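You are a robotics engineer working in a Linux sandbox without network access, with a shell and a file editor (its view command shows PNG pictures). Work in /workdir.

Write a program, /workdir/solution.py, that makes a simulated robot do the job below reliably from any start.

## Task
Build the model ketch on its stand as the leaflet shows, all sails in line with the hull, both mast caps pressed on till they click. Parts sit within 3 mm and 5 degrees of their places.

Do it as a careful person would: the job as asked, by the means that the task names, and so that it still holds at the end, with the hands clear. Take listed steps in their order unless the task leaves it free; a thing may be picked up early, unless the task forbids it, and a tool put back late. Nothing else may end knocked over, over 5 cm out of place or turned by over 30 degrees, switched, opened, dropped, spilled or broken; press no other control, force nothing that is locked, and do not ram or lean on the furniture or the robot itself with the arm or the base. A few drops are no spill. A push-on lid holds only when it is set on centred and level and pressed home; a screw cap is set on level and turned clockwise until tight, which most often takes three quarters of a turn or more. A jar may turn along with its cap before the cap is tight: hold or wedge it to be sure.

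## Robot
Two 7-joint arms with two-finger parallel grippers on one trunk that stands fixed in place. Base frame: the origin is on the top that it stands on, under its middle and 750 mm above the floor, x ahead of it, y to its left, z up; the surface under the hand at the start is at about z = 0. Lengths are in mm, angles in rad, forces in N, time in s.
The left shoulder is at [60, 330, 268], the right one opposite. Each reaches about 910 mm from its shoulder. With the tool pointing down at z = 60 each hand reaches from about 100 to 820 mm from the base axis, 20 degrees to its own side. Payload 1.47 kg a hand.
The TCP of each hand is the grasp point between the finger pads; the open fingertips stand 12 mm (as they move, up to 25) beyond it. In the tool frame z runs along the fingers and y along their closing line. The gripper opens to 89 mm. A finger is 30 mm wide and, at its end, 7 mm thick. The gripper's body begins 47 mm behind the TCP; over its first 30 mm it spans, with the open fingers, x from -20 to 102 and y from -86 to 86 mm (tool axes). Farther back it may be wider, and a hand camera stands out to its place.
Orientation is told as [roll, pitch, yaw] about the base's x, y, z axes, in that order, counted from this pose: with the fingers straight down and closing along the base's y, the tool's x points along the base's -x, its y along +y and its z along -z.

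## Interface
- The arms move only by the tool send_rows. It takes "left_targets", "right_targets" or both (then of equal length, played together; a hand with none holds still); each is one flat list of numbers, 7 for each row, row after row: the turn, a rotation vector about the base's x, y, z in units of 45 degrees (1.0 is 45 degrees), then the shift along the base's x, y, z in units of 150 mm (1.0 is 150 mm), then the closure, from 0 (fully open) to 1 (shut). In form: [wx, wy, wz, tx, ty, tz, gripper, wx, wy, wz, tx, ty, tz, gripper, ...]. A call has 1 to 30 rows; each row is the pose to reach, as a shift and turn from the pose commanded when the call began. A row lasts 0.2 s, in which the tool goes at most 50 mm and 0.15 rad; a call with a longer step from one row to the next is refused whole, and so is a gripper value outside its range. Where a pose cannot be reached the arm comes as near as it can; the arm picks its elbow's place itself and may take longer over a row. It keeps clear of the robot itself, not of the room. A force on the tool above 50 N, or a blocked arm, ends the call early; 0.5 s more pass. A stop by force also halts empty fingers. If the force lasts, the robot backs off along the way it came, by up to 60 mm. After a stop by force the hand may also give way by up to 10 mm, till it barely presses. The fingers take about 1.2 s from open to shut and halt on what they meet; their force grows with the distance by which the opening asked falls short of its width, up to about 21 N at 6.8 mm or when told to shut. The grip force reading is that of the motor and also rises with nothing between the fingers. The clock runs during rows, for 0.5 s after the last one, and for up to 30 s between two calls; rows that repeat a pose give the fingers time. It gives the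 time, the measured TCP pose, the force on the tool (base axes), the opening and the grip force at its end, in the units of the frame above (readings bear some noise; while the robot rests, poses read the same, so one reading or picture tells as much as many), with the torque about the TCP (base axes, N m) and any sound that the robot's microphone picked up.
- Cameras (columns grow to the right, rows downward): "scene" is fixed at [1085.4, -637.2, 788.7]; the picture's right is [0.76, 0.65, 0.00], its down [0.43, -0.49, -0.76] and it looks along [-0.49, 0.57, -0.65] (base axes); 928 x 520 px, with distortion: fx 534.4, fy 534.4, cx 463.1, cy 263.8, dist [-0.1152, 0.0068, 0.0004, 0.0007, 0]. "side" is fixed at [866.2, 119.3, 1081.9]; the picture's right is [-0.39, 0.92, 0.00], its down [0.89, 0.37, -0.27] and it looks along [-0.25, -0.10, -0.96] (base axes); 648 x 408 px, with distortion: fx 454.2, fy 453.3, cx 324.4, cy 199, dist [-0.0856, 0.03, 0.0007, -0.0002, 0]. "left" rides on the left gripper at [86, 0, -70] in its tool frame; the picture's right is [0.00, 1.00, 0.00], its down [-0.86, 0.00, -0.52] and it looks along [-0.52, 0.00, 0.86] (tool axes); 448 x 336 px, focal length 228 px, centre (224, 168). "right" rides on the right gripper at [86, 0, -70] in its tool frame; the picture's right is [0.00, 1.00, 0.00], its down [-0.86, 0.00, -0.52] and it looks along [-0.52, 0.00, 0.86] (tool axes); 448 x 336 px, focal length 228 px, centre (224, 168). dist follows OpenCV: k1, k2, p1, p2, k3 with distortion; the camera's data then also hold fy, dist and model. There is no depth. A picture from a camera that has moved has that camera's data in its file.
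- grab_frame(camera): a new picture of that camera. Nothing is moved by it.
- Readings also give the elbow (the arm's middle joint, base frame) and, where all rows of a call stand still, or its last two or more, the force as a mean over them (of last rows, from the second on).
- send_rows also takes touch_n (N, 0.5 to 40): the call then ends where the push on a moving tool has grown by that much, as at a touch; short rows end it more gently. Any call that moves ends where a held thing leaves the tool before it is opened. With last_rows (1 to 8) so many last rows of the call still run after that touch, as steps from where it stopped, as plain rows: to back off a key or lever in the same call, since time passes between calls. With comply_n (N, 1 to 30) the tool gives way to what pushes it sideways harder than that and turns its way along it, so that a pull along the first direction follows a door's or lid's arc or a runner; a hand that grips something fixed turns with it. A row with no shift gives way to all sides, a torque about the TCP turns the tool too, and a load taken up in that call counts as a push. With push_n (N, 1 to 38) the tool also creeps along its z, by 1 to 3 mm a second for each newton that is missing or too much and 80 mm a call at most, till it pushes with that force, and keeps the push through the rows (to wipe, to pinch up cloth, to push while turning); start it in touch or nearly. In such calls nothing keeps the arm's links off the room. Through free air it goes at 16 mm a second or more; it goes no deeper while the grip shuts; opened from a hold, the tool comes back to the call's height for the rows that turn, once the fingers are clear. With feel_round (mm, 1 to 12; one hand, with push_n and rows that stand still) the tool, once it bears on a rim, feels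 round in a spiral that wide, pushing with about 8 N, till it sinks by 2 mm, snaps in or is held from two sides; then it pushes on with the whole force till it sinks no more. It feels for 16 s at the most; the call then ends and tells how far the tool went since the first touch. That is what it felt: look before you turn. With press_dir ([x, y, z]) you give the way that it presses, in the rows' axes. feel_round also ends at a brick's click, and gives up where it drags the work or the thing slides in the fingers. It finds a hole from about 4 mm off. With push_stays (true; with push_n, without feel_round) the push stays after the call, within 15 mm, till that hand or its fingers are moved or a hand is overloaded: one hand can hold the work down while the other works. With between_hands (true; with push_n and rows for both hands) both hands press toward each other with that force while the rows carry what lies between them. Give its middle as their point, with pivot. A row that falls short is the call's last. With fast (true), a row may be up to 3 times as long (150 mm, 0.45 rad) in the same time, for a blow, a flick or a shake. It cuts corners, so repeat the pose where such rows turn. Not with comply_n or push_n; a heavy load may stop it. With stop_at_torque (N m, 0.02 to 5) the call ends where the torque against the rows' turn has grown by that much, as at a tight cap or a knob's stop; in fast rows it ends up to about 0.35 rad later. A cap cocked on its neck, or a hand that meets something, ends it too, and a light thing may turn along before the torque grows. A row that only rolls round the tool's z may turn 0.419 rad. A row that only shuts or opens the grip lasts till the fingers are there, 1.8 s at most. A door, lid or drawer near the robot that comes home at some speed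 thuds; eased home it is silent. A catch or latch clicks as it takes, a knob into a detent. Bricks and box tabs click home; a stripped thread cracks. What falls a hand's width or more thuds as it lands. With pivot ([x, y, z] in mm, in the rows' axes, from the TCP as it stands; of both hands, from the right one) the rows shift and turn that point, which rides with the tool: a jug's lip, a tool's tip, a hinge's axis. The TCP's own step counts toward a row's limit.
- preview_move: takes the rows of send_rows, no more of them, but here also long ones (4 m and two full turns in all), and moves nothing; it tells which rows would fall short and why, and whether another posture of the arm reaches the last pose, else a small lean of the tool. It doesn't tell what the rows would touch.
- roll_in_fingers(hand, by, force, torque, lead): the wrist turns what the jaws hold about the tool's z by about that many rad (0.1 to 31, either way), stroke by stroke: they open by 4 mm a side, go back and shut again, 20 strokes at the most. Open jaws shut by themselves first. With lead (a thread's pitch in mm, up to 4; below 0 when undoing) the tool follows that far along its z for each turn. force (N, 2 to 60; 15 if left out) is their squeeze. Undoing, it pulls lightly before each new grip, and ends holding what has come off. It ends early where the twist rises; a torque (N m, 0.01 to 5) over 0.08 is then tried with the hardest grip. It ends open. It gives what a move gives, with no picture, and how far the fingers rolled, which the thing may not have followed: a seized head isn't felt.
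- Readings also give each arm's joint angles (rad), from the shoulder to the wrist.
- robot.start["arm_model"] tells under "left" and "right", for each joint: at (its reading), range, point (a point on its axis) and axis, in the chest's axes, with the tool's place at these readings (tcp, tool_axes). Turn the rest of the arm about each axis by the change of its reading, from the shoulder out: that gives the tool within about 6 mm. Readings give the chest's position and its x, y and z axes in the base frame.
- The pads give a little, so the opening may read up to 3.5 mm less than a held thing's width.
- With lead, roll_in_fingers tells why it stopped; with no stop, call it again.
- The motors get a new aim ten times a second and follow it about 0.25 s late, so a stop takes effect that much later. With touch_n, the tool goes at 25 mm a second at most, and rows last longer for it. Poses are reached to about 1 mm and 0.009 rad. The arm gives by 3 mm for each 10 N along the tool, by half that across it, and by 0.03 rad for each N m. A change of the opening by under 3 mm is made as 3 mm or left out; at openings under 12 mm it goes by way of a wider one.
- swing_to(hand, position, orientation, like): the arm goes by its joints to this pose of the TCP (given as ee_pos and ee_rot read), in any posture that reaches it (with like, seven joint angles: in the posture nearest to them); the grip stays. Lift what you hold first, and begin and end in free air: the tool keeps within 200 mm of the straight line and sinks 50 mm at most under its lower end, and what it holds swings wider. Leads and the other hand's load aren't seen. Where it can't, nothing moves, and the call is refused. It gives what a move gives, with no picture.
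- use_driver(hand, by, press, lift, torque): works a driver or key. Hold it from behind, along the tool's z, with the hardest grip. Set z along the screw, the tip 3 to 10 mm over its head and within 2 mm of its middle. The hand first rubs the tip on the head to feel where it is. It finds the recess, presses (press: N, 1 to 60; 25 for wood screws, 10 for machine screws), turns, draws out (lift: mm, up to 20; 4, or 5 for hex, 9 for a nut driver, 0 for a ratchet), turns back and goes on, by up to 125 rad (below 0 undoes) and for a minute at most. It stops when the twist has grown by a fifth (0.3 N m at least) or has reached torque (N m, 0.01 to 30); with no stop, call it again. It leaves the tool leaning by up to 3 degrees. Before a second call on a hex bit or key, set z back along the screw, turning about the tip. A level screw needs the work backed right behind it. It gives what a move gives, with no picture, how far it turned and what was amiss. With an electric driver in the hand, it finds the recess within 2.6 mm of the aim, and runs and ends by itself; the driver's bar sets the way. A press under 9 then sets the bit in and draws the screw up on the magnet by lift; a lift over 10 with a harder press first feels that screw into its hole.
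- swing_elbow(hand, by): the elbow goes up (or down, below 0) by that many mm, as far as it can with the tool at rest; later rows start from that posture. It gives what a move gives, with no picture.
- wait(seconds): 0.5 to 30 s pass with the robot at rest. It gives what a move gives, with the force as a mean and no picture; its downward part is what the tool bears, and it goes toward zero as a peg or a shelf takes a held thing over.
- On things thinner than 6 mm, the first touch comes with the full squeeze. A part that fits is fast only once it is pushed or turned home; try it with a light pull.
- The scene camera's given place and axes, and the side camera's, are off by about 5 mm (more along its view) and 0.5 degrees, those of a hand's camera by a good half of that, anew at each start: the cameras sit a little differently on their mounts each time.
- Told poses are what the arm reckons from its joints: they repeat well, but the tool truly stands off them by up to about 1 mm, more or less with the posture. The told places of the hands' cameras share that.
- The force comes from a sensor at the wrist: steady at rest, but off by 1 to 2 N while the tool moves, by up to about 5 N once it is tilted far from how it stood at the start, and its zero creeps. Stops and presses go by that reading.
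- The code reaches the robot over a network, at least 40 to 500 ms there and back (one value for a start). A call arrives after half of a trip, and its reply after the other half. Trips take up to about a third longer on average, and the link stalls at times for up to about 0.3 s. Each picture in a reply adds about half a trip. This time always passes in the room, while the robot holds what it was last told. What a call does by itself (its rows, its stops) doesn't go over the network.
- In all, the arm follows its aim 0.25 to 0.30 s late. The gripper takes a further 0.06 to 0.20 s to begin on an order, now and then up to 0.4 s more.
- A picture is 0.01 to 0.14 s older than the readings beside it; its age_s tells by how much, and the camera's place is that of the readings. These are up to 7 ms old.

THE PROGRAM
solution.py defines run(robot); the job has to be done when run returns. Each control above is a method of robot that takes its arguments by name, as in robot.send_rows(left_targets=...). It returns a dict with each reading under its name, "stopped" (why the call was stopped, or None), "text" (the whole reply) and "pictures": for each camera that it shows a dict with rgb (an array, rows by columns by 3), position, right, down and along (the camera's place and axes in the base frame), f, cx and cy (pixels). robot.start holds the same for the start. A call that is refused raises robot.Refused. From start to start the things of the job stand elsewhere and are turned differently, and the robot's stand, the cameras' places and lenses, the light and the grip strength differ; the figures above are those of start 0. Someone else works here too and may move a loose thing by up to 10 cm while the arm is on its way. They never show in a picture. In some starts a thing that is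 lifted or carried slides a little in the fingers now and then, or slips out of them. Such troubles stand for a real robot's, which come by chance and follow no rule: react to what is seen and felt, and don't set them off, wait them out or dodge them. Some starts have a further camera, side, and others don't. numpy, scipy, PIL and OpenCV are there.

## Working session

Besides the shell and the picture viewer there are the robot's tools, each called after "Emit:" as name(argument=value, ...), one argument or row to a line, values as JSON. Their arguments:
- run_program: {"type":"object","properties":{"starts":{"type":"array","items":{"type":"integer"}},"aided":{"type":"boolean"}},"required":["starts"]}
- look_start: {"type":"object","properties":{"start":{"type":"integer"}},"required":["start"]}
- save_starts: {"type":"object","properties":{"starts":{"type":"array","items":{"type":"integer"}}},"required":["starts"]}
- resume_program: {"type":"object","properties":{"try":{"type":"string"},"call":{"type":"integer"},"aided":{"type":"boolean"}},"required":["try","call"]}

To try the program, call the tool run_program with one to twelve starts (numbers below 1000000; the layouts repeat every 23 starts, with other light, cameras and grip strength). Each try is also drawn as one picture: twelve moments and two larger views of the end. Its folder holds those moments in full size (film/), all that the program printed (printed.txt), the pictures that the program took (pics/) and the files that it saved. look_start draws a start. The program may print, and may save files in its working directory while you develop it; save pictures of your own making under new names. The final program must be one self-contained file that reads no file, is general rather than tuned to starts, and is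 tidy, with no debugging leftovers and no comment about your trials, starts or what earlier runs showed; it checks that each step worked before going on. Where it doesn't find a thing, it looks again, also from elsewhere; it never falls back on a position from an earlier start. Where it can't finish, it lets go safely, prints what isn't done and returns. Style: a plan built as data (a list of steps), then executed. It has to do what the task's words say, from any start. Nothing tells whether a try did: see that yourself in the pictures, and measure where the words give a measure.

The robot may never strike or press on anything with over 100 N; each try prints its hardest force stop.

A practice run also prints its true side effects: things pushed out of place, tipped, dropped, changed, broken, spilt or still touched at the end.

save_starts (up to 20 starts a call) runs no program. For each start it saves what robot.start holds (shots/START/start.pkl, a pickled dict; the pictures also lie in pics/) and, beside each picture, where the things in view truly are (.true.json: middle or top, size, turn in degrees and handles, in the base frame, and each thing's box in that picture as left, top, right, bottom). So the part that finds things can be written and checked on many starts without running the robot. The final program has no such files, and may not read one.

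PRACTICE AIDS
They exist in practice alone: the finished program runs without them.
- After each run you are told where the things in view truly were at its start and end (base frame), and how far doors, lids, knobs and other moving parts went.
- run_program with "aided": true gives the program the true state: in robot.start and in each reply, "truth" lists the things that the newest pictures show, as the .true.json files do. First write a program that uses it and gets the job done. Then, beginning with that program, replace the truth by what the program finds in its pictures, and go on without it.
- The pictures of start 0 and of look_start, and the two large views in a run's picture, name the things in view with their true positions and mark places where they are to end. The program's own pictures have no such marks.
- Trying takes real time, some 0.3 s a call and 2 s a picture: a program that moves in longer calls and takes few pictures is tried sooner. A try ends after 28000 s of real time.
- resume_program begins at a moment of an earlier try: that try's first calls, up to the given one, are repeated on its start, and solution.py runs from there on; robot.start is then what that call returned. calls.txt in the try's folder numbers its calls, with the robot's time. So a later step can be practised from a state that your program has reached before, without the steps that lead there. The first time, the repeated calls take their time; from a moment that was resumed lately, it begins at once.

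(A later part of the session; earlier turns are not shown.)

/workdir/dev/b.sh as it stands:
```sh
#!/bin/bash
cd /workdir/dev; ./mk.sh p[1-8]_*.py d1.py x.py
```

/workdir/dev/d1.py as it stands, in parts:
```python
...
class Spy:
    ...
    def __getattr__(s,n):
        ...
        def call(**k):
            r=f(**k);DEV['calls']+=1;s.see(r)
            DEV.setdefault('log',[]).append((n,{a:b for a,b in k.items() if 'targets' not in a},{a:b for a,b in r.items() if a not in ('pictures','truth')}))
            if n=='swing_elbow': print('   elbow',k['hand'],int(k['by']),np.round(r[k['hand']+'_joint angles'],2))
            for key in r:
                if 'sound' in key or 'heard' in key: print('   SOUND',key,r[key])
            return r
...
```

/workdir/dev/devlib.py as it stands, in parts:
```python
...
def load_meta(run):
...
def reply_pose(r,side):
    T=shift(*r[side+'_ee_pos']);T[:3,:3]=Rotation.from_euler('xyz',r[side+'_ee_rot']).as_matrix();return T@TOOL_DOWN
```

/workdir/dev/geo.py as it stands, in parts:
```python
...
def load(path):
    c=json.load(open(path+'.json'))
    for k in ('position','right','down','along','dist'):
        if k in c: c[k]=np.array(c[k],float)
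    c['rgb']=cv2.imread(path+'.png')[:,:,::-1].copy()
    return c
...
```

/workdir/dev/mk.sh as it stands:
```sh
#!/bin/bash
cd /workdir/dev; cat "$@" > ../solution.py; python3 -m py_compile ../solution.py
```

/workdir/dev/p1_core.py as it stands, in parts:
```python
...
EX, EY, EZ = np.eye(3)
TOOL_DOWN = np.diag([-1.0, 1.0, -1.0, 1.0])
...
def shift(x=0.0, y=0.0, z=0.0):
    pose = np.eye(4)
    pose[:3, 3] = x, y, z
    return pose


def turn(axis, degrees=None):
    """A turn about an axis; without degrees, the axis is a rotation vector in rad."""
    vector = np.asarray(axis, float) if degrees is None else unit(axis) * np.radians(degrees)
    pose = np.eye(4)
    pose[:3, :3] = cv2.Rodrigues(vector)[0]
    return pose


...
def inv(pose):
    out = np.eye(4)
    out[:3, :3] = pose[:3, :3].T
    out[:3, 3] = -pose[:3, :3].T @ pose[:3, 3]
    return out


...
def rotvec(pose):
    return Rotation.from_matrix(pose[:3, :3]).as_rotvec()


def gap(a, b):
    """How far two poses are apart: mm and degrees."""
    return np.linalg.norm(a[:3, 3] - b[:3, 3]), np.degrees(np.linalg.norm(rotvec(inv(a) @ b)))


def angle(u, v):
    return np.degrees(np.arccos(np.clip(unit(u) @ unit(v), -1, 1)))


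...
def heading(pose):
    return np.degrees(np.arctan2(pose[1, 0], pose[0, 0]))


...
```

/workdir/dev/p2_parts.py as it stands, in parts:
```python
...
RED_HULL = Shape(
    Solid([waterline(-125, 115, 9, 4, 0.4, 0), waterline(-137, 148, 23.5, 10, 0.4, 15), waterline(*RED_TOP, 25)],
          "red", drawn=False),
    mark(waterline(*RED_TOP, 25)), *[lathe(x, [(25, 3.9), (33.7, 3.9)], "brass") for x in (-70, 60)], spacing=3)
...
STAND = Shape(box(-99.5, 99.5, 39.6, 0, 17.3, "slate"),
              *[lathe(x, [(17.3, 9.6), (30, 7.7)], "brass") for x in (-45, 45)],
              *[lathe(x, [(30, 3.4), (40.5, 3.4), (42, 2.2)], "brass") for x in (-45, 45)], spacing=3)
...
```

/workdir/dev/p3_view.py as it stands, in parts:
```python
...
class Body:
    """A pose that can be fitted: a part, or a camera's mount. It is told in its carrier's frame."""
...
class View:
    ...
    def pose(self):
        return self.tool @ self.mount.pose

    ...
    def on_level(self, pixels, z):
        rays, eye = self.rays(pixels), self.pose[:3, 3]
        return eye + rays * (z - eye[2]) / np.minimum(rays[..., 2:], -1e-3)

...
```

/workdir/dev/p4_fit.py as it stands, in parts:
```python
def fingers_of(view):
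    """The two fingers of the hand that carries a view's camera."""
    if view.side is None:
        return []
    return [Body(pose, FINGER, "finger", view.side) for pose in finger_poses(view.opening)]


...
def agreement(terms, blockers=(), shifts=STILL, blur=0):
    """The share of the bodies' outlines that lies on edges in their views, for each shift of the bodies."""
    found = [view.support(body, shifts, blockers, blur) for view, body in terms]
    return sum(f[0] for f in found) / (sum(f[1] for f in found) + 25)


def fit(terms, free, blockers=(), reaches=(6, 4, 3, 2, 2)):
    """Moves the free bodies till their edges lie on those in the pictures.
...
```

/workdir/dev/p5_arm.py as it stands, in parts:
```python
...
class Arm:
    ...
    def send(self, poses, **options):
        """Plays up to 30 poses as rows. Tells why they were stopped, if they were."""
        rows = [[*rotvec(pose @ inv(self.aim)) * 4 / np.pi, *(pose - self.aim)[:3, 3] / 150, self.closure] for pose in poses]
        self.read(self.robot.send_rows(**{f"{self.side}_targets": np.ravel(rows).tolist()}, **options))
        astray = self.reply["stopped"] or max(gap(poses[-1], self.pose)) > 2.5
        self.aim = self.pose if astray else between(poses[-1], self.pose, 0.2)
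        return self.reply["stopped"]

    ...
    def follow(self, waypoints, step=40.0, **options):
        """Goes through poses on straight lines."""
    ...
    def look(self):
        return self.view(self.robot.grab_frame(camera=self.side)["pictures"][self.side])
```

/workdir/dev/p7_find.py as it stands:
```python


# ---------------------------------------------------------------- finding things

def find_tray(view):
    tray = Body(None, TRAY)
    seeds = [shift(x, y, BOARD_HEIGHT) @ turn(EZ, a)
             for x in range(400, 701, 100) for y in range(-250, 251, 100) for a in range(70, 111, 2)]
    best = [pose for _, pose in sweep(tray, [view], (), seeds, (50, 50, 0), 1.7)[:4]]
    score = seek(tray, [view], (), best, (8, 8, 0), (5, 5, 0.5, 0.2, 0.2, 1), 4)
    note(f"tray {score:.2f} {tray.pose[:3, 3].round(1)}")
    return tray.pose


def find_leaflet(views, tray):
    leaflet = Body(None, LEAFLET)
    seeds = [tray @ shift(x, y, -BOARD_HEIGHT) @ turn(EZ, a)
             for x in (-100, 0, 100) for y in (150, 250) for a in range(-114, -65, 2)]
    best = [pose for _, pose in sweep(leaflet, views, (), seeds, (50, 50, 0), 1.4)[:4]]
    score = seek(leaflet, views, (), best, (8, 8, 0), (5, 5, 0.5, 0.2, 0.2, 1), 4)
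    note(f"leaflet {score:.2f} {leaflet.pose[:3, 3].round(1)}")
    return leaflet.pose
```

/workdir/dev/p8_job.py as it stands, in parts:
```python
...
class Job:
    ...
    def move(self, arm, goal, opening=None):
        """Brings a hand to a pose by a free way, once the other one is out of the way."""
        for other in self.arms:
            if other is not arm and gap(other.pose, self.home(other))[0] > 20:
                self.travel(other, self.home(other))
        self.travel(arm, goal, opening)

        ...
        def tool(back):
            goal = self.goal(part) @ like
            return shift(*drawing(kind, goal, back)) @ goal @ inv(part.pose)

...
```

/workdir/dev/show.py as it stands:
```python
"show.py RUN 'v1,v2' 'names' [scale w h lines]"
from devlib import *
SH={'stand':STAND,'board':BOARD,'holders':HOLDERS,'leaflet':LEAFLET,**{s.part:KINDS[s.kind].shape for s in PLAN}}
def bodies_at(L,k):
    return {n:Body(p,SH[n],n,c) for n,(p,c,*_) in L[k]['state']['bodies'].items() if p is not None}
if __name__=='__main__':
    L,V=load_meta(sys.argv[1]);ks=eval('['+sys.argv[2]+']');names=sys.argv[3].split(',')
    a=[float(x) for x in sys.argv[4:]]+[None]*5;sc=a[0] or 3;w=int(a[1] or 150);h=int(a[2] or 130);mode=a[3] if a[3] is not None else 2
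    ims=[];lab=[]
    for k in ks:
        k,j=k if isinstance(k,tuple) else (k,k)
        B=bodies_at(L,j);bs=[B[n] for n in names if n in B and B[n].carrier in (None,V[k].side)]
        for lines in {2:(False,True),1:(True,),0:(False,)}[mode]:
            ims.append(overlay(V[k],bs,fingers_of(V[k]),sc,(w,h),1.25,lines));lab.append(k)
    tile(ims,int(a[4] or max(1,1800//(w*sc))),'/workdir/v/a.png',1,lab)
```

```bash
cd /workdir; cut -c1-170 runs/018_start20/printed.txt | sed -n 1,110p
```

```text
   elbow left 29 [ 0.9  -0.53 -0.3   2.19 -0.15  1.46 -2.49]
   elbow left 28 [ 0.42 -0.59 -0.29  2.23 -0.16  1.48 -1.98]
[6 c9 v0] tray 0.46 [508.8 -62.6  10.5]
[7 c9 v0] leaflet 0.50 [ 336.6 -145.3    0.7]
   elbow right 26 [ 0.23 -0.51 -0.38  2.16 -0.18  1.46 -1.66]
   elbow left 28 [ 1.05  0.55 -0.47  1.58  0.27  1.08  1.04]
   elbow left 27 [ 0.87 -0.33 -0.58  2.28 -0.07  1.09  0.16]
   elbow left 41 [ 0.44 -0.46 -0.38  2.26 -0.11  1.31 -0.82]
   elbow right 32 [ 0.19 -0.5  -0.34  2.16 -0.16  1.45 -1.67]
[40 c58 v14] leaflet 0.51 [ 325.3 -138.6    1.2]
[40 c58 v14] ready [499.9 -65.6  11. ] [array([-1.3,  1. ,  0.2]), array([ 1.3,  2.1, -1.3])]
[40 c59 v14] == red hull
[43 c64 v16]   located red hull 0.82 at [ 675.  -279.    28.1] hd 89.9 tilt 0.3 TRUE [675.0, -280.0, 28.0] 90.0 0
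[44 c64 v16]   plan right cost 0.0 tilt 0 grasp [ 0.   0.  27.9] z [ 0.  0. -1.] x [-1.  0.  0.] open 72
   elbow right 29 [ 0.36  0.65 -0.36  1.53  0.23  1.    1.28]
[47 c70 v17]   hover 0.87 at [ 674.3 -279.6   27.1] hd 90.0 tilt 0.2 TRUE [675.0, -280.0, 28.0] 90.0 0
[49 c73 v18]   around at [ 674.1 -279.7   27.1] hd 89.9 tilt 0.4 TRUE [675.0, -280.0, 28.0] 90.0 0
[50 c74 v18]   gripped 53.6 force [ 0.2 -0.2  0.5]
[51 c76 v19]   held 0.83 opening 53.6 moved [-0.3 -0.   0.6] [ 0.3  0.1 -0. ] force [ 0.1 -0.2 -1.1]
   elbow right 26 [ 0.27  0.7  -0.25  1.57  0.21  0.89  1.52]
[55 c82 v20]   held 0.82 opening 53.6 moved [ 0.1 -0.1 -0.1] [ 0.3  0.1 -0. ] force [ 0.  -0.2 -0.7]
[55 c82 v20]   seat 0.69 moved [-1.8 -0.5 -0.6] [-0.1  0.2 -0.1]
[55 c84 v21]   held 0.83 opening 53.6 moved [0. 0. 0.] [-0.1 -0.1  0. ] force [ 0.2 -0.1 -0.4]
[56 c84 v21]   seat 0.66 moved [ 0.1  0.  -0.1] [-0.1  0.1 -0.1]
[56 c86 v22]   held 0.83 opening 53.6 moved [ 0. -0. -0.] [-0.   0.1 -0. ] force [ 0.2 -0.2 -0.9]
[57 c86 v22]   seat 0.59 moved [ 0.1  0.  -0.1] [-0.  0. -0.]
[59 c91 v22]     left 10.1 push [1.8 0.2 2.1] aside [ 0.7  0.1 -0. ] None
[60 c92 v22]     left 7.7 push [1.9 0.8 1.1] aside [ 1.3  0.3 -0. ] None
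[61 c93 v22]     left 5.2 push [1.3 0.6 0.6] aside [ 1.9  0.6 -0. ] None
[61 c94 v22]     left 2.4 push [0.9 0.4 0.3] aside [ 2.2  0.7 -0. ] None
[63 c96 v22]     left -0.3 push [-1.7 -1.3  2.9] aside [ 1.6  0.3 -0. ] None
[63 c96 v22]   fed: left -0.3 of 12
[64 c98 v23]   held 0.84 opening 53.6 moved [ 0.1  0.1 -0.2] [-0.   0.1 -0. ] force [-1.  -1.1  2.5]
[64 c98 v23]   seat 0.79 moved [ 1. -0. -0.] [ 0.1 -0.   0.1]
[64 c98 v23]   rel [ 0.8 -0.6 -0.1]
[67 c103 v25]   seat 0.70 moved [-0.2  0.6  0.6] [ 0.2 -0.1  0.1]
[67 c103 v25]   placed 0.85 error [0.5 1.3] rel [ 0.5 -0.6 -0.2] at [499.4 -59.   57.5] hd 90.0 tilt 1.2 TRUE [500.0, -59.0, 58.0] 90.0 0
[67 c104 v25] == blue hull
   elbow right 29 [ 0.65 -0.52 -0.34  2.33 -0.41  1.29 -0.46]
   elbow right 43 [ 0.25 -0.52 -0.32  2.21 -0.2   1.41 -1.43]
   elbow left 34 [ 0.16 -0.49 -0.32  2.16 -0.16  1.46 -1.68]
   elbow left 26 [ 0.28  0.69 -0.38  1.21  0.43  1.31 -0.77]
   elbow left 30 [ 0.26  0.69 -0.36  1.21  0.34  1.3   0.2 ]
   elbow left 29 [ 0.28  0.69 -0.4   1.22  0.28  1.28  1.17]
[77 c123 v27]   located blue hull 0.45 at [708.2 258.4  34.3] hd 96.9 tilt 0.6 TRUE [706.0, 261.0, 34.0] 97.0 0
[78 c123 v27]   plan left cost 0.0 tilt 1 grasp [0.  0.  6.2] z [ 0.  0. -1.] x [-1.  0.  0.] open 75.8
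   elbow left 27 [ 0.24  0.68 -0.33  1.22  0.22  1.27  1.48]
[81 c129 v28]   hover 0.66 at [706.2 257.5  34.7] hd 96.9 tilt 0.6 TRUE [706.0, 261.0, 34.0] 97.0 0
[83 c132 v29]   around at [706.4 257.5  34.7] hd 96.9 tilt 0.6 TRUE [706.0, 261.0, 34.0] 97.0 0
[84 c133 v29]   gripped 57.7 force [-0.3  0.2  0.5]
[86 c135 v30]   held 0.72 opening 57.7 moved [-1.5 -0.   0.2] [-0.3 -0.  -0.1] force [ 0.2  0.1 -1. ]
[90 c140 v31]   held 0.73 opening 57.7 moved [-0.1  0.   0.1] [ 0.5  0.2 -0. ] force [ 0.   0.1 -1. ]
[90 c140 v31]   seat 0.80 moved [ 0.4 -2.7 -0.6] [ 0.4  0.2 -0.3]
[91 c142 v32]   held 0.71 opening 57.7 moved [-0.   0.   0.1] [-0.1 -0.1  0. ] force [-0.2  0.  -1.1]
[91 c142 v32]   seat 0.80 moved [ 0.2 -0.  -0.2] [0.1 0.1 0. ]
[92 c144 v33]   held 0.72 opening 57.7 moved [-0. -0. -0.] [-0.  0.  0.] force [-0.2  0.2 -1.6]
[92 c144 v33]   seat 0.80 moved [ 0.1 -0.  -0.1] [0.  0.1 0. ]
[94 c147 v33]     left 10.6 push [ 0.1 -0.3  0.8] aside [ 0. -0. -0.] None
[95 c148 v33]     left 10.6 push [-1.4  1.2  4.9] aside [-0.5  0.5 -0. ] None
[95 c148 v33]   fed: left 10.6 of 9
[98 c152 v33]     left 10.6 push [-1.4  1.4  5. ] aside [-0.5  0.5 -0. ] None
[98 c152 v33]   fed: left 10.6 of 9
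[100 c156 v33]     left 9.0 push [-1.   1.   3.1] aside [-0.4  0.4 -0. ] None
[100 c156 v33]   fed: left 9.0 of 9
[103 c160 v33]     left 10.2 push [-0.8  1.5  5. ] aside [-0.3  0.6  0. ] None
[103 c160 v33]   fed: left 10.2 of 9
[105 c163 v33]     left 10.6 push [-0.3 -0.2  0.6] aside [-0. -0. -0.] None
[105 c164 v33]     left 10.5 push [-1.6  1.4  4.5] aside [-0.5  0.5 -0. ] None
[105 c164 v33]   fed: left 10.5 of 9
[107 c166 v34]   held 0.72 opening 57.7 moved [ 0.  0. -0.] [-0.   0.1  0. ] force [-1.6  1.2  3.1]
[107 c166 v34]   seat 0.00 moved [0. 0. 0.] [0. 0. 0.]
[107 c166 v34]   rel [-0.9 -1.6 10.5]
[111 c173 v36]   seat 0.68 moved [ 0.7  0.1 -0. ] [0.  0.  0.1]
[111 c173 v36]   placed 0.58 error [11.2  1. ] rel [-2.3 -1.1 10.9] at [501.2 -65.9  98.6] hd 89.6 tilt 0.4 TRUE [501.0, -62.0, 98.0] 90.0 0
[112 c174 v36] == rudder
   elbow left 28 [ 0.39 -0.52 -0.37  2.2  -0.2   1.41 -1.3 ]
   elbow right 27 [ 0.15 -0.5  -0.31  2.16 -0.15  1.45 -1.68]
   elbow right 27 [ 0.39  0.37 -0.6   1.83  0.25  1.01  1.79]
[122 c190 v38]   located rudder 0.63 at [ 599.5 -402.2   48.8] hd 90.0 tilt 2.8 TRUE [600.0, -402.0, 49.0] 90.0 3
[122 c190 v38]   plan right cost 3.7 tilt 3 grasp [-8.   0.  41.9] z [ 0.  0. -1.] x [-1.  0.  0.] open 29.8
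[123 c192 v39]   hover 0.66 at [ 599.1 -402.5   48.8] hd 89.9 tilt 2.8 TRUE [600.0, -402.0, 49.0] 90.0 3
[125 c195 v40]   around at [ 599.2 -402.5   49. ] hd 90.1 tilt 3.0 TRUE [600.0, -402.0, 49.0] 90.0 3
[126 c196 v40]   gripped 12.1 force [ 1.1 -0.1  0.8]
[128 c198 v41]   held 0.63 opening 12.1 moved [ 0.2 -0.5  0.1] [ 1.1  0.7 -0.4] force [ 0.1 -0.2 -0.1]
[131 c202 v42]   held 0.63 opening 12.1 moved [ 0.1 -0.1 -0. ] [0.2 0.1 0.1] force [ 0.3 -0.2  0.3]
[131 c202 v42]   seat 0.56 moved [0.2 1.5 0.7] [-0.4 -0.   0.1]
[132 c204 v43]   held 0.62 opening 12.1 moved [ 0.1 -0.2 -0.1] [-0.   0.1  0.4] force [ 0.3 -0.2  0.3]
[132 c204 v43]   seat 0.30 moved [-0.  -0.1  0.1] [-0.1 -0.   0. ]
[134 c206 v44]   held 0.65 opening 12.1 moved [ 0.   0.  -0.1] [ 0.1 -0.  -0.1] force [0.  0.1 0.3]
[134 c206 v44]   seat 0.20 moved [ 0.1  0.1 -0.2] [-0. -0. -0.]
[137 c212 v44]     left 8.1 push [-0.2 -0.7  0.5] aside [-0.1 -0.2  0. ] None
[139 c216 v44]     left -1.6 push [0.2 0.1 0.3] aside [-0.1 -0.2  0. ] None
[140 c217 v44]     left -3.6 push [0.1 0.2 0.1] aside [-0.1 -0.2  0. ] None
[140 c217 v44]   fed: left -3.6 of 12.5
[141 c219 v45]   held 0.64 opening 12.1 moved [-0.   0.1 -0. ] [-0.1 -0.  -0. ] force [0.1 0.1 0.2]
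[141 c219 v45]   seat 0.02 moved [ 0.6 -4.   0.3] [-0.  0.  1.]
[141 c219 v45]   rel [ 0.2 -0.1 -3.4]
[145 c225 v47]   seat 0.14 moved [ 6.6 -1.7 -0.3] [0.  0.  0.8]
[145 c225 v47]   placed 0.19 error [8.5 1.4] rel [-3.3 -2.9 -7.3] at [ 503.2 -216.8   80.6] hd 90.3 tilt 1.2 TRUE [499.0, -216.0, 44.0] 90.0 3
[145 c226 v47] == bowsprit
   elbow right 26 [ 0.24 -0.48 -0.36  2.17 -0.17  1.44 -1.56]
   elbow left 31 [ 0.14 -0.49 -0.31  2.16 -0.14  1.46 -1.7 ]
[152 c238 v49]   located bowsprit 0.70 at [600.2 257.2  24.8] hd 89.7 tilt 0.9 TRUE [600.0, 259.0, 25.0] -40.0 90
[152 c238 v49]   plan left cost 6.8 tilt 1 grasp [49.  -0.  22.8] z [ 0.  0. -1.] x [1. 0. 0.] open 26
   elbow left 30 [ 0.37  0.71 -0.35  1.41  0.25  1.33 -0.03]
   elbow left 28 [ 0.49  0.55 -0.44  1.7   0.26  1.07  0.89]
[155 c243 v50]   hover 0.64 at [602.  257.9  24.9] hd 89.4 tilt 0.9 TRUE [600.0, 259.0, 25.0] -40.0 90
[156 c246 v51]   around at [602.  258.5  26.7] hd 89.5 tilt 0.8 TRUE [600.0, 259.0, 25.0] -40.0 90
[157 c247 v51]   gripped 8.1 force [0.  0.3 0.5]
[158 c249 v52]   held 0.57 opening 8.1 moved [0.4 0.  0.1] [-0.  -0.6 -0.1] force [-0.1  0.  -0.1]
```

```bash
cd /workdir/dev; python show.py 018 '(19,21),(21,22),(22,23),(30,32),(31,33),(32,33)' 'stand,red hull,blue hull' 2 448 336 1 2
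```

```text
(no output)
```

View /workdir/v/a.png

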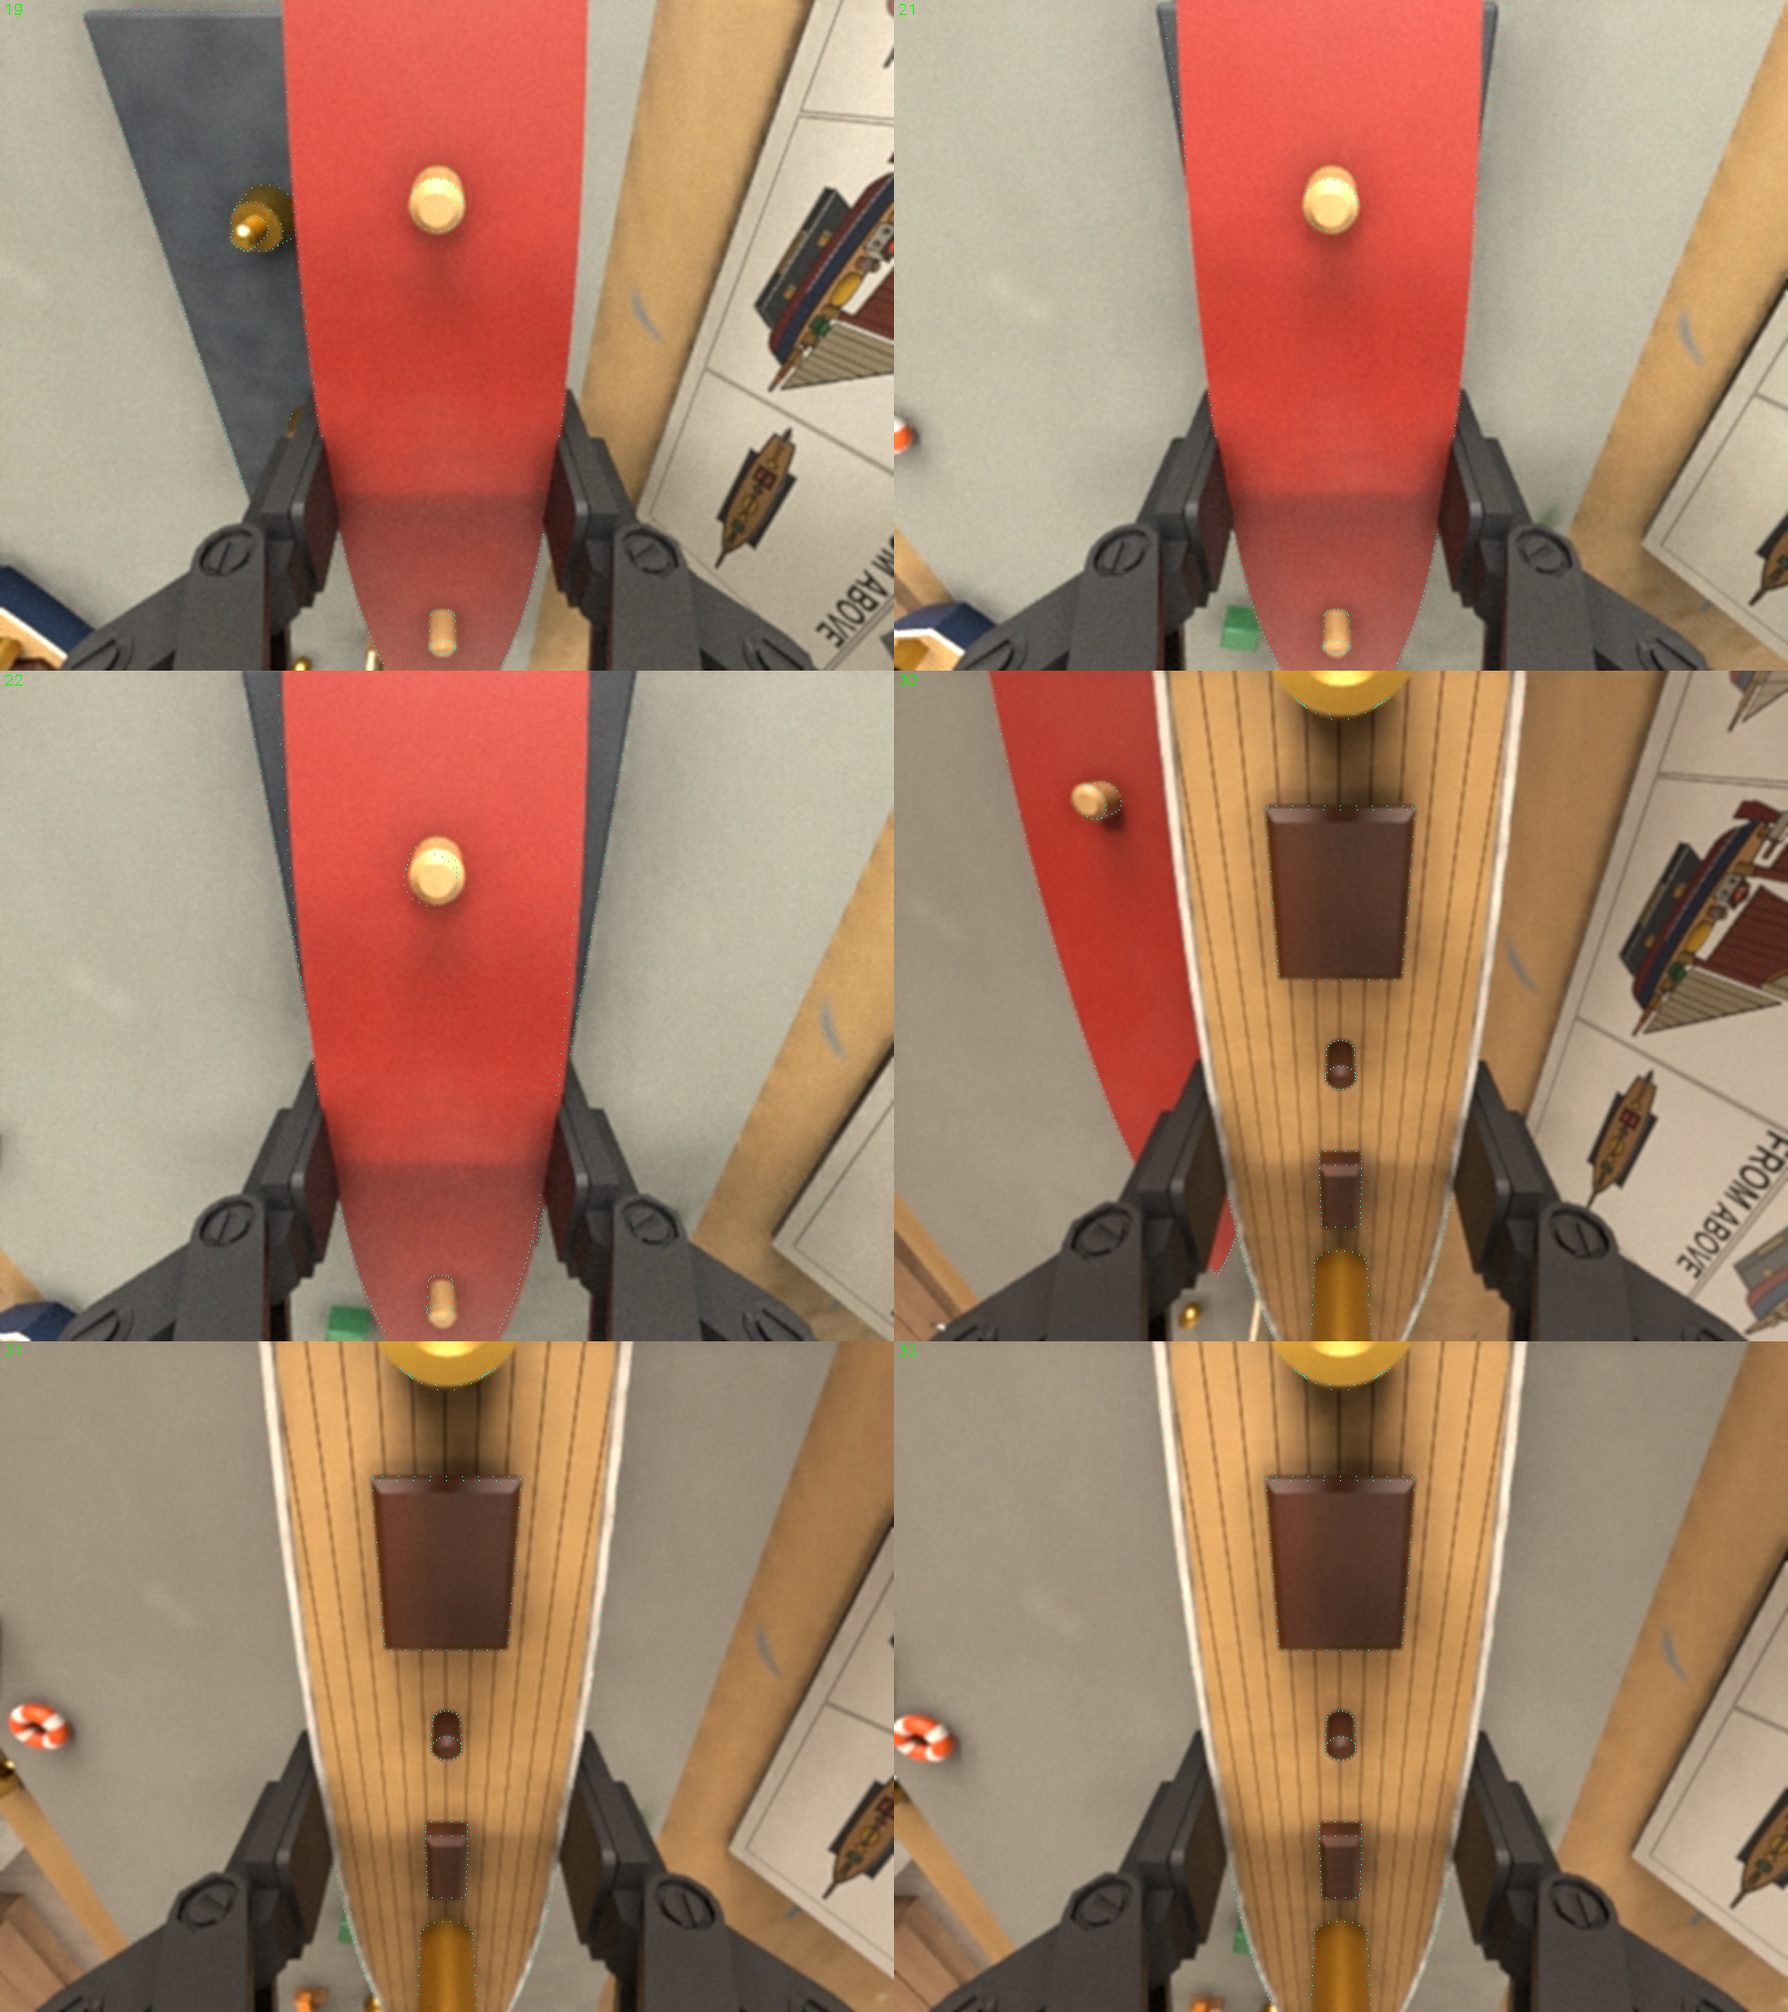

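```bash
cd /workdir/dev; cat > m18.py <<'E'
from show import *
L,V=load_meta('018')
print(V[30].on_level([[100.2,65.3]],74.7), V[30].tool[:3,3], V[30].pose[:3,3])
for k in list(range(8,14))+[19,20,21,22,23,24]:
    B=bodies_at(L,k);b=Body(shift(500,-65,11)@turn(EZ,90),STAND,'stand');bl=[x for n,x in B.items() if n!='stand' and x.carrier in (None,V[k].side)]
    V[k].mount=Body(L[20]['state']['arms'][V[k].side=='right'][0])
    sp=fit([(V[k],b)],{b:(2,2,.3,.05,.05,.5)},bl)
    print('stand',k,V[k].side,b.pose[:3,3],'%.2f'%heading(b.pose),sp[b][:3],'%.2f'%agreement([(V[k],b)],bl)[0],'tool',V[k].tool[:3,3].round(0),'hd %.0f tilt %.0f'%(heading(V[k].tool),angle(V[k].tool[:3,2],-EZ)))
for k in [23,24,30,34,35]:
    B=bodies_at(L,k+1);b=Body(shift(500,-65,41)@turn(EZ,90),RED_HULL,'r');bl=[x for n,x in B.items() if n!='red hull' and x.carrier in (None,V[k].side)]
    sp=fit([(V[k],b)],{b:(2,2,.3,.3,.3,.5)},bl)
    print('red',k,V[k].side,b.pose[:3,3],'%.2f'%heading(b.pose),sp[b][:3],'%.2f'%agreement([(V[k],b)],bl)[0])
    b.pose=shift(500,-65,41)@turn(EZ,90);B2=[]
    fit([(V[k],b)],{b:(2,2,.3,.3,.3,.5)},bl+fingers_of(V[k]))
    print('   stand',end=' ');b=Body(shift(500,-65,11)@turn(EZ,90),STAND,'stand');bl=[x for n,x in B.items() if n!='stand' and x.carrier in (None,V[k].side)]
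    sp=fit([(V[k],b)],{b:(2,2,.3,.05,.05,.5)},bl);print(b.pose[:3,3],'%.2f'%agreement([(V[k],b)],bl)[0])
for a in L[20]['state']['arms']: print((a[0]-a[1])[:3,3],np.degrees(rotvec(a[0]@inv(a[1]))))
E
python m18.py
```

```text
[[ 497.   -137.92   74.7 ]] [436.54 -68.2  124.13] [ 435.25 -152.6   193.78]
stand 8 left [500.18 -66.03  11.47] 89.61 [0.11 0.13 0.23] 0.63 tool [499. -64. 157.] hd -120 tilt 15
stand 9 left [500.54 -68.55  11.16] 89.47 [0.11 0.15 0.21] 0.72 tool [527. -50. 153.] hd 30 tilt 0
stand 10 left [501.02 -67.85  11.41] 89.46 [0.11 0.14 0.2 ] 0.64 tool [500.  -4. 141.] hd 90 tilt 15
stand 11 right [499.99 -65.18  11.21] 89.98 [0.09 0.16 0.22] 0.66 tool [497. -70. 153.] hd 90 tilt 15
stand 12 right [498.97 -64.25  10.69] 90.01 [0.1  0.1  0.21] 0.56 tool [513. -88. 150.] hd -60 tilt 0
stand 13 right [498.67 -65.69  10.97] 90.17 [0.19 0.13 0.18] 0.64 tool [555. -64. 140.] hd 0 tilt 15
stand 19 right [497.75 -66.21  10.82] 89.90 [0.17 0.09 0.23] 0.69 tool [442. -67. 103.] hd -90 tilt 0
stand 20 right [499.42 -64.68  11.  ] 89.95 [0.66 0.47 0.27] 0.37 tool [497. -67.  93.] hd -90 tilt 0
stand 21 right [499.36 -64.32  10.76] 89.95 [0.36 0.23 0.22] 0.61 tool [498. -67.  84.] hd -90 tilt 0
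stand 22 right [499.22 -64.6   10.55] 89.84 [0.11 1.37 0.14] 0.77 tool [499. -66.  68.] hd -90 tilt 0
stand 23 right [499.15 -63.9   10.92] 89.94 [0.07 0.18 0.2 ] 0.77 tool [500. -66. 128.] hd -90 tilt 0
stand 24 right [498.65 -64.75  11.03] 89.99 [0.12 0.44 0.28] 0.59 tool [466.   2. 189.] hd -60 tilt 45
red 23 right [499.35 -65.14  40.83] 89.89 [0.05 0.15 0.17] 0.85
   stand [499.15 -63.9   10.92] 0.77
red 24 right [499.17 -64.81  40.95] 90.02 [0.08 0.27 0.24] 0.83
   stand [498.65 -64.75  11.04] 0.61
red 30 left [499.19 -67.68  40.95] 89.39 [0.18 0.13 0.26] 0.80
   stand [500. -65.  11.] 0.00
red 34 left [500. -65.  41.] 90.00 [2.  2.  0.3] 0.00
   stand [500.65 -65.11  10.99] 0.40
red 35 left [500.74 -64.47  41.  ] 90.16 [0.2  1.81 0.3 ] 0.70
   stand [501.01 -67.53  11.02] 0.64
[-1.3   0.95  0.2 ] [ 0.05 -0.01 -0.12]
[ 1.34  2.07 -1.29] [ 0.05 -0.2  -0.01]
```

```bash
cd /workdir/dev; cat > m19.py <<'E'
from devlib import *
C=pickle.load(open('../runs/018_start20/calls.pkl','rb'));L,V=load_meta('018')
v=0
for k,(n,o,r) in enumerate(C):
    if n=='grab_frame' and o['camera']!='scene':
        s=o['camera'];a=reply_pose(C[k-1][2],s);b=reply_pose(r,s);p=reply_pose(C[k-2][2],s)
        if 7<v<36: print(v,s,'last move',(a-p)[:3,3].round(0),'then',(b-a)[:3,3],'%.2f'%gap(a,b)[1],'dt %.2f'%(r['time']-C[k-1][2]['time']),'age',L[v]['cam'].get('age_s'),'cam-tool',(V[v].tool-b)[:3,3],'%.2f'%gap(V[v].tool,b)[1],np.array(r[s+'_joint angles']))
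        v+=1
E
python m19.py
```

```text
Traceback (most recent call last):
  File "/workdir/dev/m19.py", line 6, in <module>
    s=o['camera'];a=reply_pose(C[k-1][2],s);b=reply_pose(r,s);p=reply_pose(C[k-2][2],s)
                                              ~~~~~~~~~~^^^^^
  File "/workdir/dev/devlib.py", line 64, in reply_pose
    T=shift(*r[side+'_ee_pos']);T[:3,:3]=Rotation.from_euler('xyz',r[side+'_ee_rot']).as_matrix();return T@TOOL_DOWN
             ~^^^^^^^^^^^^^^^^
KeyError: 'right_ee_pos'
```

```bash
cd /workdir/dev; cat > m19.py <<'E'
from devlib import *
C=pickle.load(open('../runs/018_start20/calls.pkl','rb'));L,V=load_meta('018')
v=0
for k,(n,o,r) in enumerate(C):
    if n=='grab_frame' and o['camera']!='scene':
        s=o['camera'];a=reply_pose(C[k-1][2],s);b=V[v].tool
        if v==8: print(r, L[v]['cam'].keys())
        if 7<v<36: print(v,s,'then',(b-a)[:3,3],'%.2f'%gap(a,b)[1],'age',L[v]['cam'].get('age_s'),np.array(C[k-1][2][s+'_joint angles']))
        v+=1
E
python m19.py
```

```text
{'stopped': None, 'text': 'taken', 'taken': ''} dict_keys(['position', 'right', 'down', 'along', 'f', 'cx', 'cy', 'age_s', 'rgb'])
8 left then [-0.72 -0.86  0.39] 0.04 age 0.114 [ 0.68  0.44 -0.04  1.68  0.33  1.01 -1.63]
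9 left then [ 1.59 -1.52  0.31] 0.07 age 0.094 [ 1.1   0.56 -0.53  1.57  0.31  1.09  1.02]
10 left then [ 1.15 -0.65 -0.03] 0.11 age 0.103 [ 1.11  0.33 -0.57  1.98  0.56  0.82  1.78]
11 right then [ 0.06 -0.39  0.36] 0.03 age 0.1 [ 0.52  0.15 -0.06  2.13  0.35  0.78 -1.35]
12 right then [-0.98 -0.68  0.25] 0.17 age 0.107 [ 0.76  0.24 -0.29  1.98  0.09  0.93  1.48]
13 right then [-0.66 -1.1   0.56] 0.23 age 0.091 [ 0.55  0.59 -0.13  1.45  0.18  1.35  0.36]
14 right then [-0.14 -0.99 -0.02] 0.10 age 0.09 [ 0.31  0.39 -0.25  1.77  0.1   0.74  0.02]
15 right then [ 0.75 -1.19  0.07] 0.06 age 0.099 [ 0.33  0.67 -0.05  1.31 -0.23  1.25 -1.2 ]
16 right then [-0.75 -0.41  0.35] 0.19 age 0.095 [ 0.37  0.67 -0.39  1.53  0.29  1.    1.47]
17 right then [-0.71 -0.38  0.38] 0.15 age 0.115 [ 0.36  0.76 -0.36  1.57  0.32  0.87  1.45]
18 right then [-0.69 -0.37  0.2 ] 0.15 age 0.086 [ 0.36  0.72 -0.37  1.57  0.31  0.91  1.46]
19 right then [-1.11 -0.29 -0.22] 0.14 age 0.114 [ 0.72  0.16 -0.12  2.24  0.03  0.74  2.16]
20 right then [-0.82 -0.42  0.05] 0.12 age 0.086 [ 0.66  0.32 -0.13  2.05  0.07  0.78  2.06]
21 right then [-0.49 -0.24  0.02] 0.11 age 0.085 [ 0.66  0.34 -0.13  2.05  0.07  0.76  2.06]
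22 right then [-0.68 -0.28  0.08] 0.16 age 0.117 [ 0.66  0.37 -0.13  2.06  0.07  0.72  2.06]
23 right then [-0.66 -0.35  0.11] 0.09 age 0.084 [ 0.67  0.27 -0.14  2.    0.05  0.88  2.08]
24 right then [-0.4  -0.73  0.07] 0.13 age 0.085 [ 1.06  0.46 -0.1   1.66 -0.66  1.45  2.24]
25 left then [-1.19 -1.42 -0.68] 0.13 age 0.105 [ 0.18  0.68 -0.23  1.2   0.42  1.3  -1.69]
26 left then [ 1.33 -0.68  0.33] 0.10 age 0.082 [ 0.32  0.7  -0.45  1.22  0.3   1.29  1.44]
27 left then [-0.88 -1.72 -0.14] 0.12 age 0.087 [-0.04  0.78  0.23  1.3  -0.18  1.09 -1.24]
28 left then [-0.59 -1.76  0.07] 0.10 age 0.108 [-0.03  0.86  0.21  1.34 -0.2   0.97 -1.22]
29 left then [-0.52 -1.55  0.58] 0.10 age 0.112 [-0.03  0.83  0.21  1.34 -0.2   1.   -1.23]
30 left then [-0.76 -1.4   0.03] 0.12 age 0.086 [ 0.41  0.4   0.45  1.88 -0.23  0.9  -0.6 ]
31 left then [-0.82 -1.36 -0.13] 0.18 age 0.115 [ 0.41  0.56  0.41  1.66 -0.27  0.97 -0.66]
32 left then [-0.98 -1.28  0.35] 0.10 age 0.11 [ 0.41  0.58  0.41  1.65 -0.28  0.97 -0.67]
33 left then [-0.59 -1.41  0.39] 0.04 age 0.088 [ 0.41  0.59  0.4   1.65 -0.28  0.96 -0.66]
34 left then [-0.74 -1.4   0.67] 0.10 age 0.095 [ 0.4   0.52  0.43  1.58 -0.24  1.09 -0.69]
35 left then [ 0.91 -1.97  0.67] 0.10 age 0.1 [ 0.74  0.35  0.08  1.52 -0.3   1.22  1.44]
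```

```bash
cd /workdir/dev; grep -n "calls" ../runs/018_start20/calls.txt | head -2; python -c "
import pickle;S=pickle.load(open('../runs/018_start20/states.pkl','rb'));print({k:v['calls'] for k,v in S.items()})"
cat > x.py <<'E'
RESUME=('018_start20','red hull');STOP='red hull'
def EXTRA(job):
    R=[]
    for arm in job.arms:
      for hd in (-90,90):
        base=shift(500,-65,110)@turn(EZ,hd+180)@TOOL_DOWN
        job.move(arm,base,88.8)
        for d in ((-60,0,0),(0,0,0),(60,0,0),(0,0,0),(0,-50,0),(0,0,0),(0,50,0),(0,0,60),(0,0,0)):
            arm.follow([shift(*d)@base]);p=arm.pose
            if d[0]==-60: job.look(arm);R.append((arm.side,hd,d,'quick',p))
            arm.send([arm.aim]*2);job.look(arm);R.append((arm.side,hd,d,'calm',arm.pose))
    pickle.dump(R,open('R.pkl','wb'))
E
./b.sh
```

```text
{'red hull': 59, 'blue hull': 104, 'rudder': 174, 'bowsprit': 226, 'cask': 280, 'hatch': 334, 'dinghy': 386, 'cabin': 438, 'lifebuoy': 485}
```

Emit:
resume_program(
  try="018_start20",
  call=59,
  aided=true,
)

```text
start 20: the program ran to its end; ended at 225 s after 142 calls; force stops 0; side effects: none; picture: runs/019_start20/film.png
truly, at the start (base frame, mm): red lower hull middle [675.0, -280.0, 28.0], turned 90.0 degrees; blue upper hull middle [706.0, 261.0, 34.0], turned 97.0 degrees; rudder middle [600.0, -402.0, 49.0], turned 90.0 degrees; bowsprit middle [600.0, 259.0, 25.0], turned -88.0 degrees; deck cabin middle [584.0, -279.0, 25.0], turned -152.0 degrees; lifebuoy middle [689.0, -22.0, 15.0], turned -144.0 degrees; water cask middle [552.0, -219.0, 21.0], turned -170.0 degrees; dinghy middle [710.0, -74.0, 19.0], turned 11.0 degrees; fore hatch middle [555.0, 132.0, 18.0], turned -103.0 degrees; long mast middle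 [525.0, 345.0, 109.0], turned 90.0 degrees; short mast middle [525.0, -445.0, 71.0], turned 90.0 degrees; large sail middle [410.0, -346.0, 75.0], turned 90.0 degrees; topsail middle [410.0, 306.0, 42.0], turned 90.0 degrees; small sail middle [495.0, -349.0, 63.0], turned 90.0 degrees; foresail middle [490.0, 238.0, 84.0], turned 90.0 degrees; mast cap middle [734.0, 19.0, 8.0], turned 56.0 degrees
truly, at the end (base frame, mm): red lower hull middle [675.0, -280.0, 28.0], turned 90.0 degrees; blue upper hull middle [706.0, 261.0, 34.0], turned 97.0 degrees; rudder middle [600.0, -402.0, 49.0], turned 90.0 degrees; bowsprit middle [600.0, 259.0, 25.0], turned -88.0 degrees; deck cabin middle [584.0, -279.0, 25.0], turned -152.0 degrees; lifebuoy middle [689.0, -22.0, 15.0], turned -144.0 degrees; water cask middle [552.0, -219.0, 21.0], turned -170.0 degrees; dinghy middle [710.0, -74.0, 19.0], turned 11.0 degrees; fore hatch middle [555.0, 132.0, 18.0], turned -103.0 degrees; long mast middle [525.0, 345.0, 109.0], turned 90.0 degrees; short mast middle [525.0, -445.0, 71.0], turned 90.0 degrees; large sail middle [410.0, -346.0, 75.0], turned 90.0 degrees; topsail middle [410.0, 306.0, 42.0], turned 90.0 degrees; small sail middle [495.0, -349.0, 63.0], turned 90.0 degrees; foresail middle [490.0, 238.0, 84.0], turned 90.0 degrees; mast cap middle [734.0, 19.0, 8.0], turned 56.0 degrees
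[32 c61 v0] ready [499.9 -65.6  11. ] [array([-1.3,  1. ,  0.2]), array([ 1.3,  2.1, -1.3])]
   elbow left 34 [ 0.17 -0.49 -0.33  2.16 -0.16  1.46 -1.68]
   elbow left 31 [ 0.65 -0.42 -0.44  2.28 -0.18  1.25 -0.45]
   elbow left 41 [ 0.25 -0.5  -0.33  2.2  -0.15  1.42 -1.44]
   elbow right 27 [ 0.19 -0.49 -0.35  2.15 -0.16  1.46 -1.67]
   elbow right 28 [-0.02  0.35  0.6   2.02 -0.26  0.84 -0.6 ]
```

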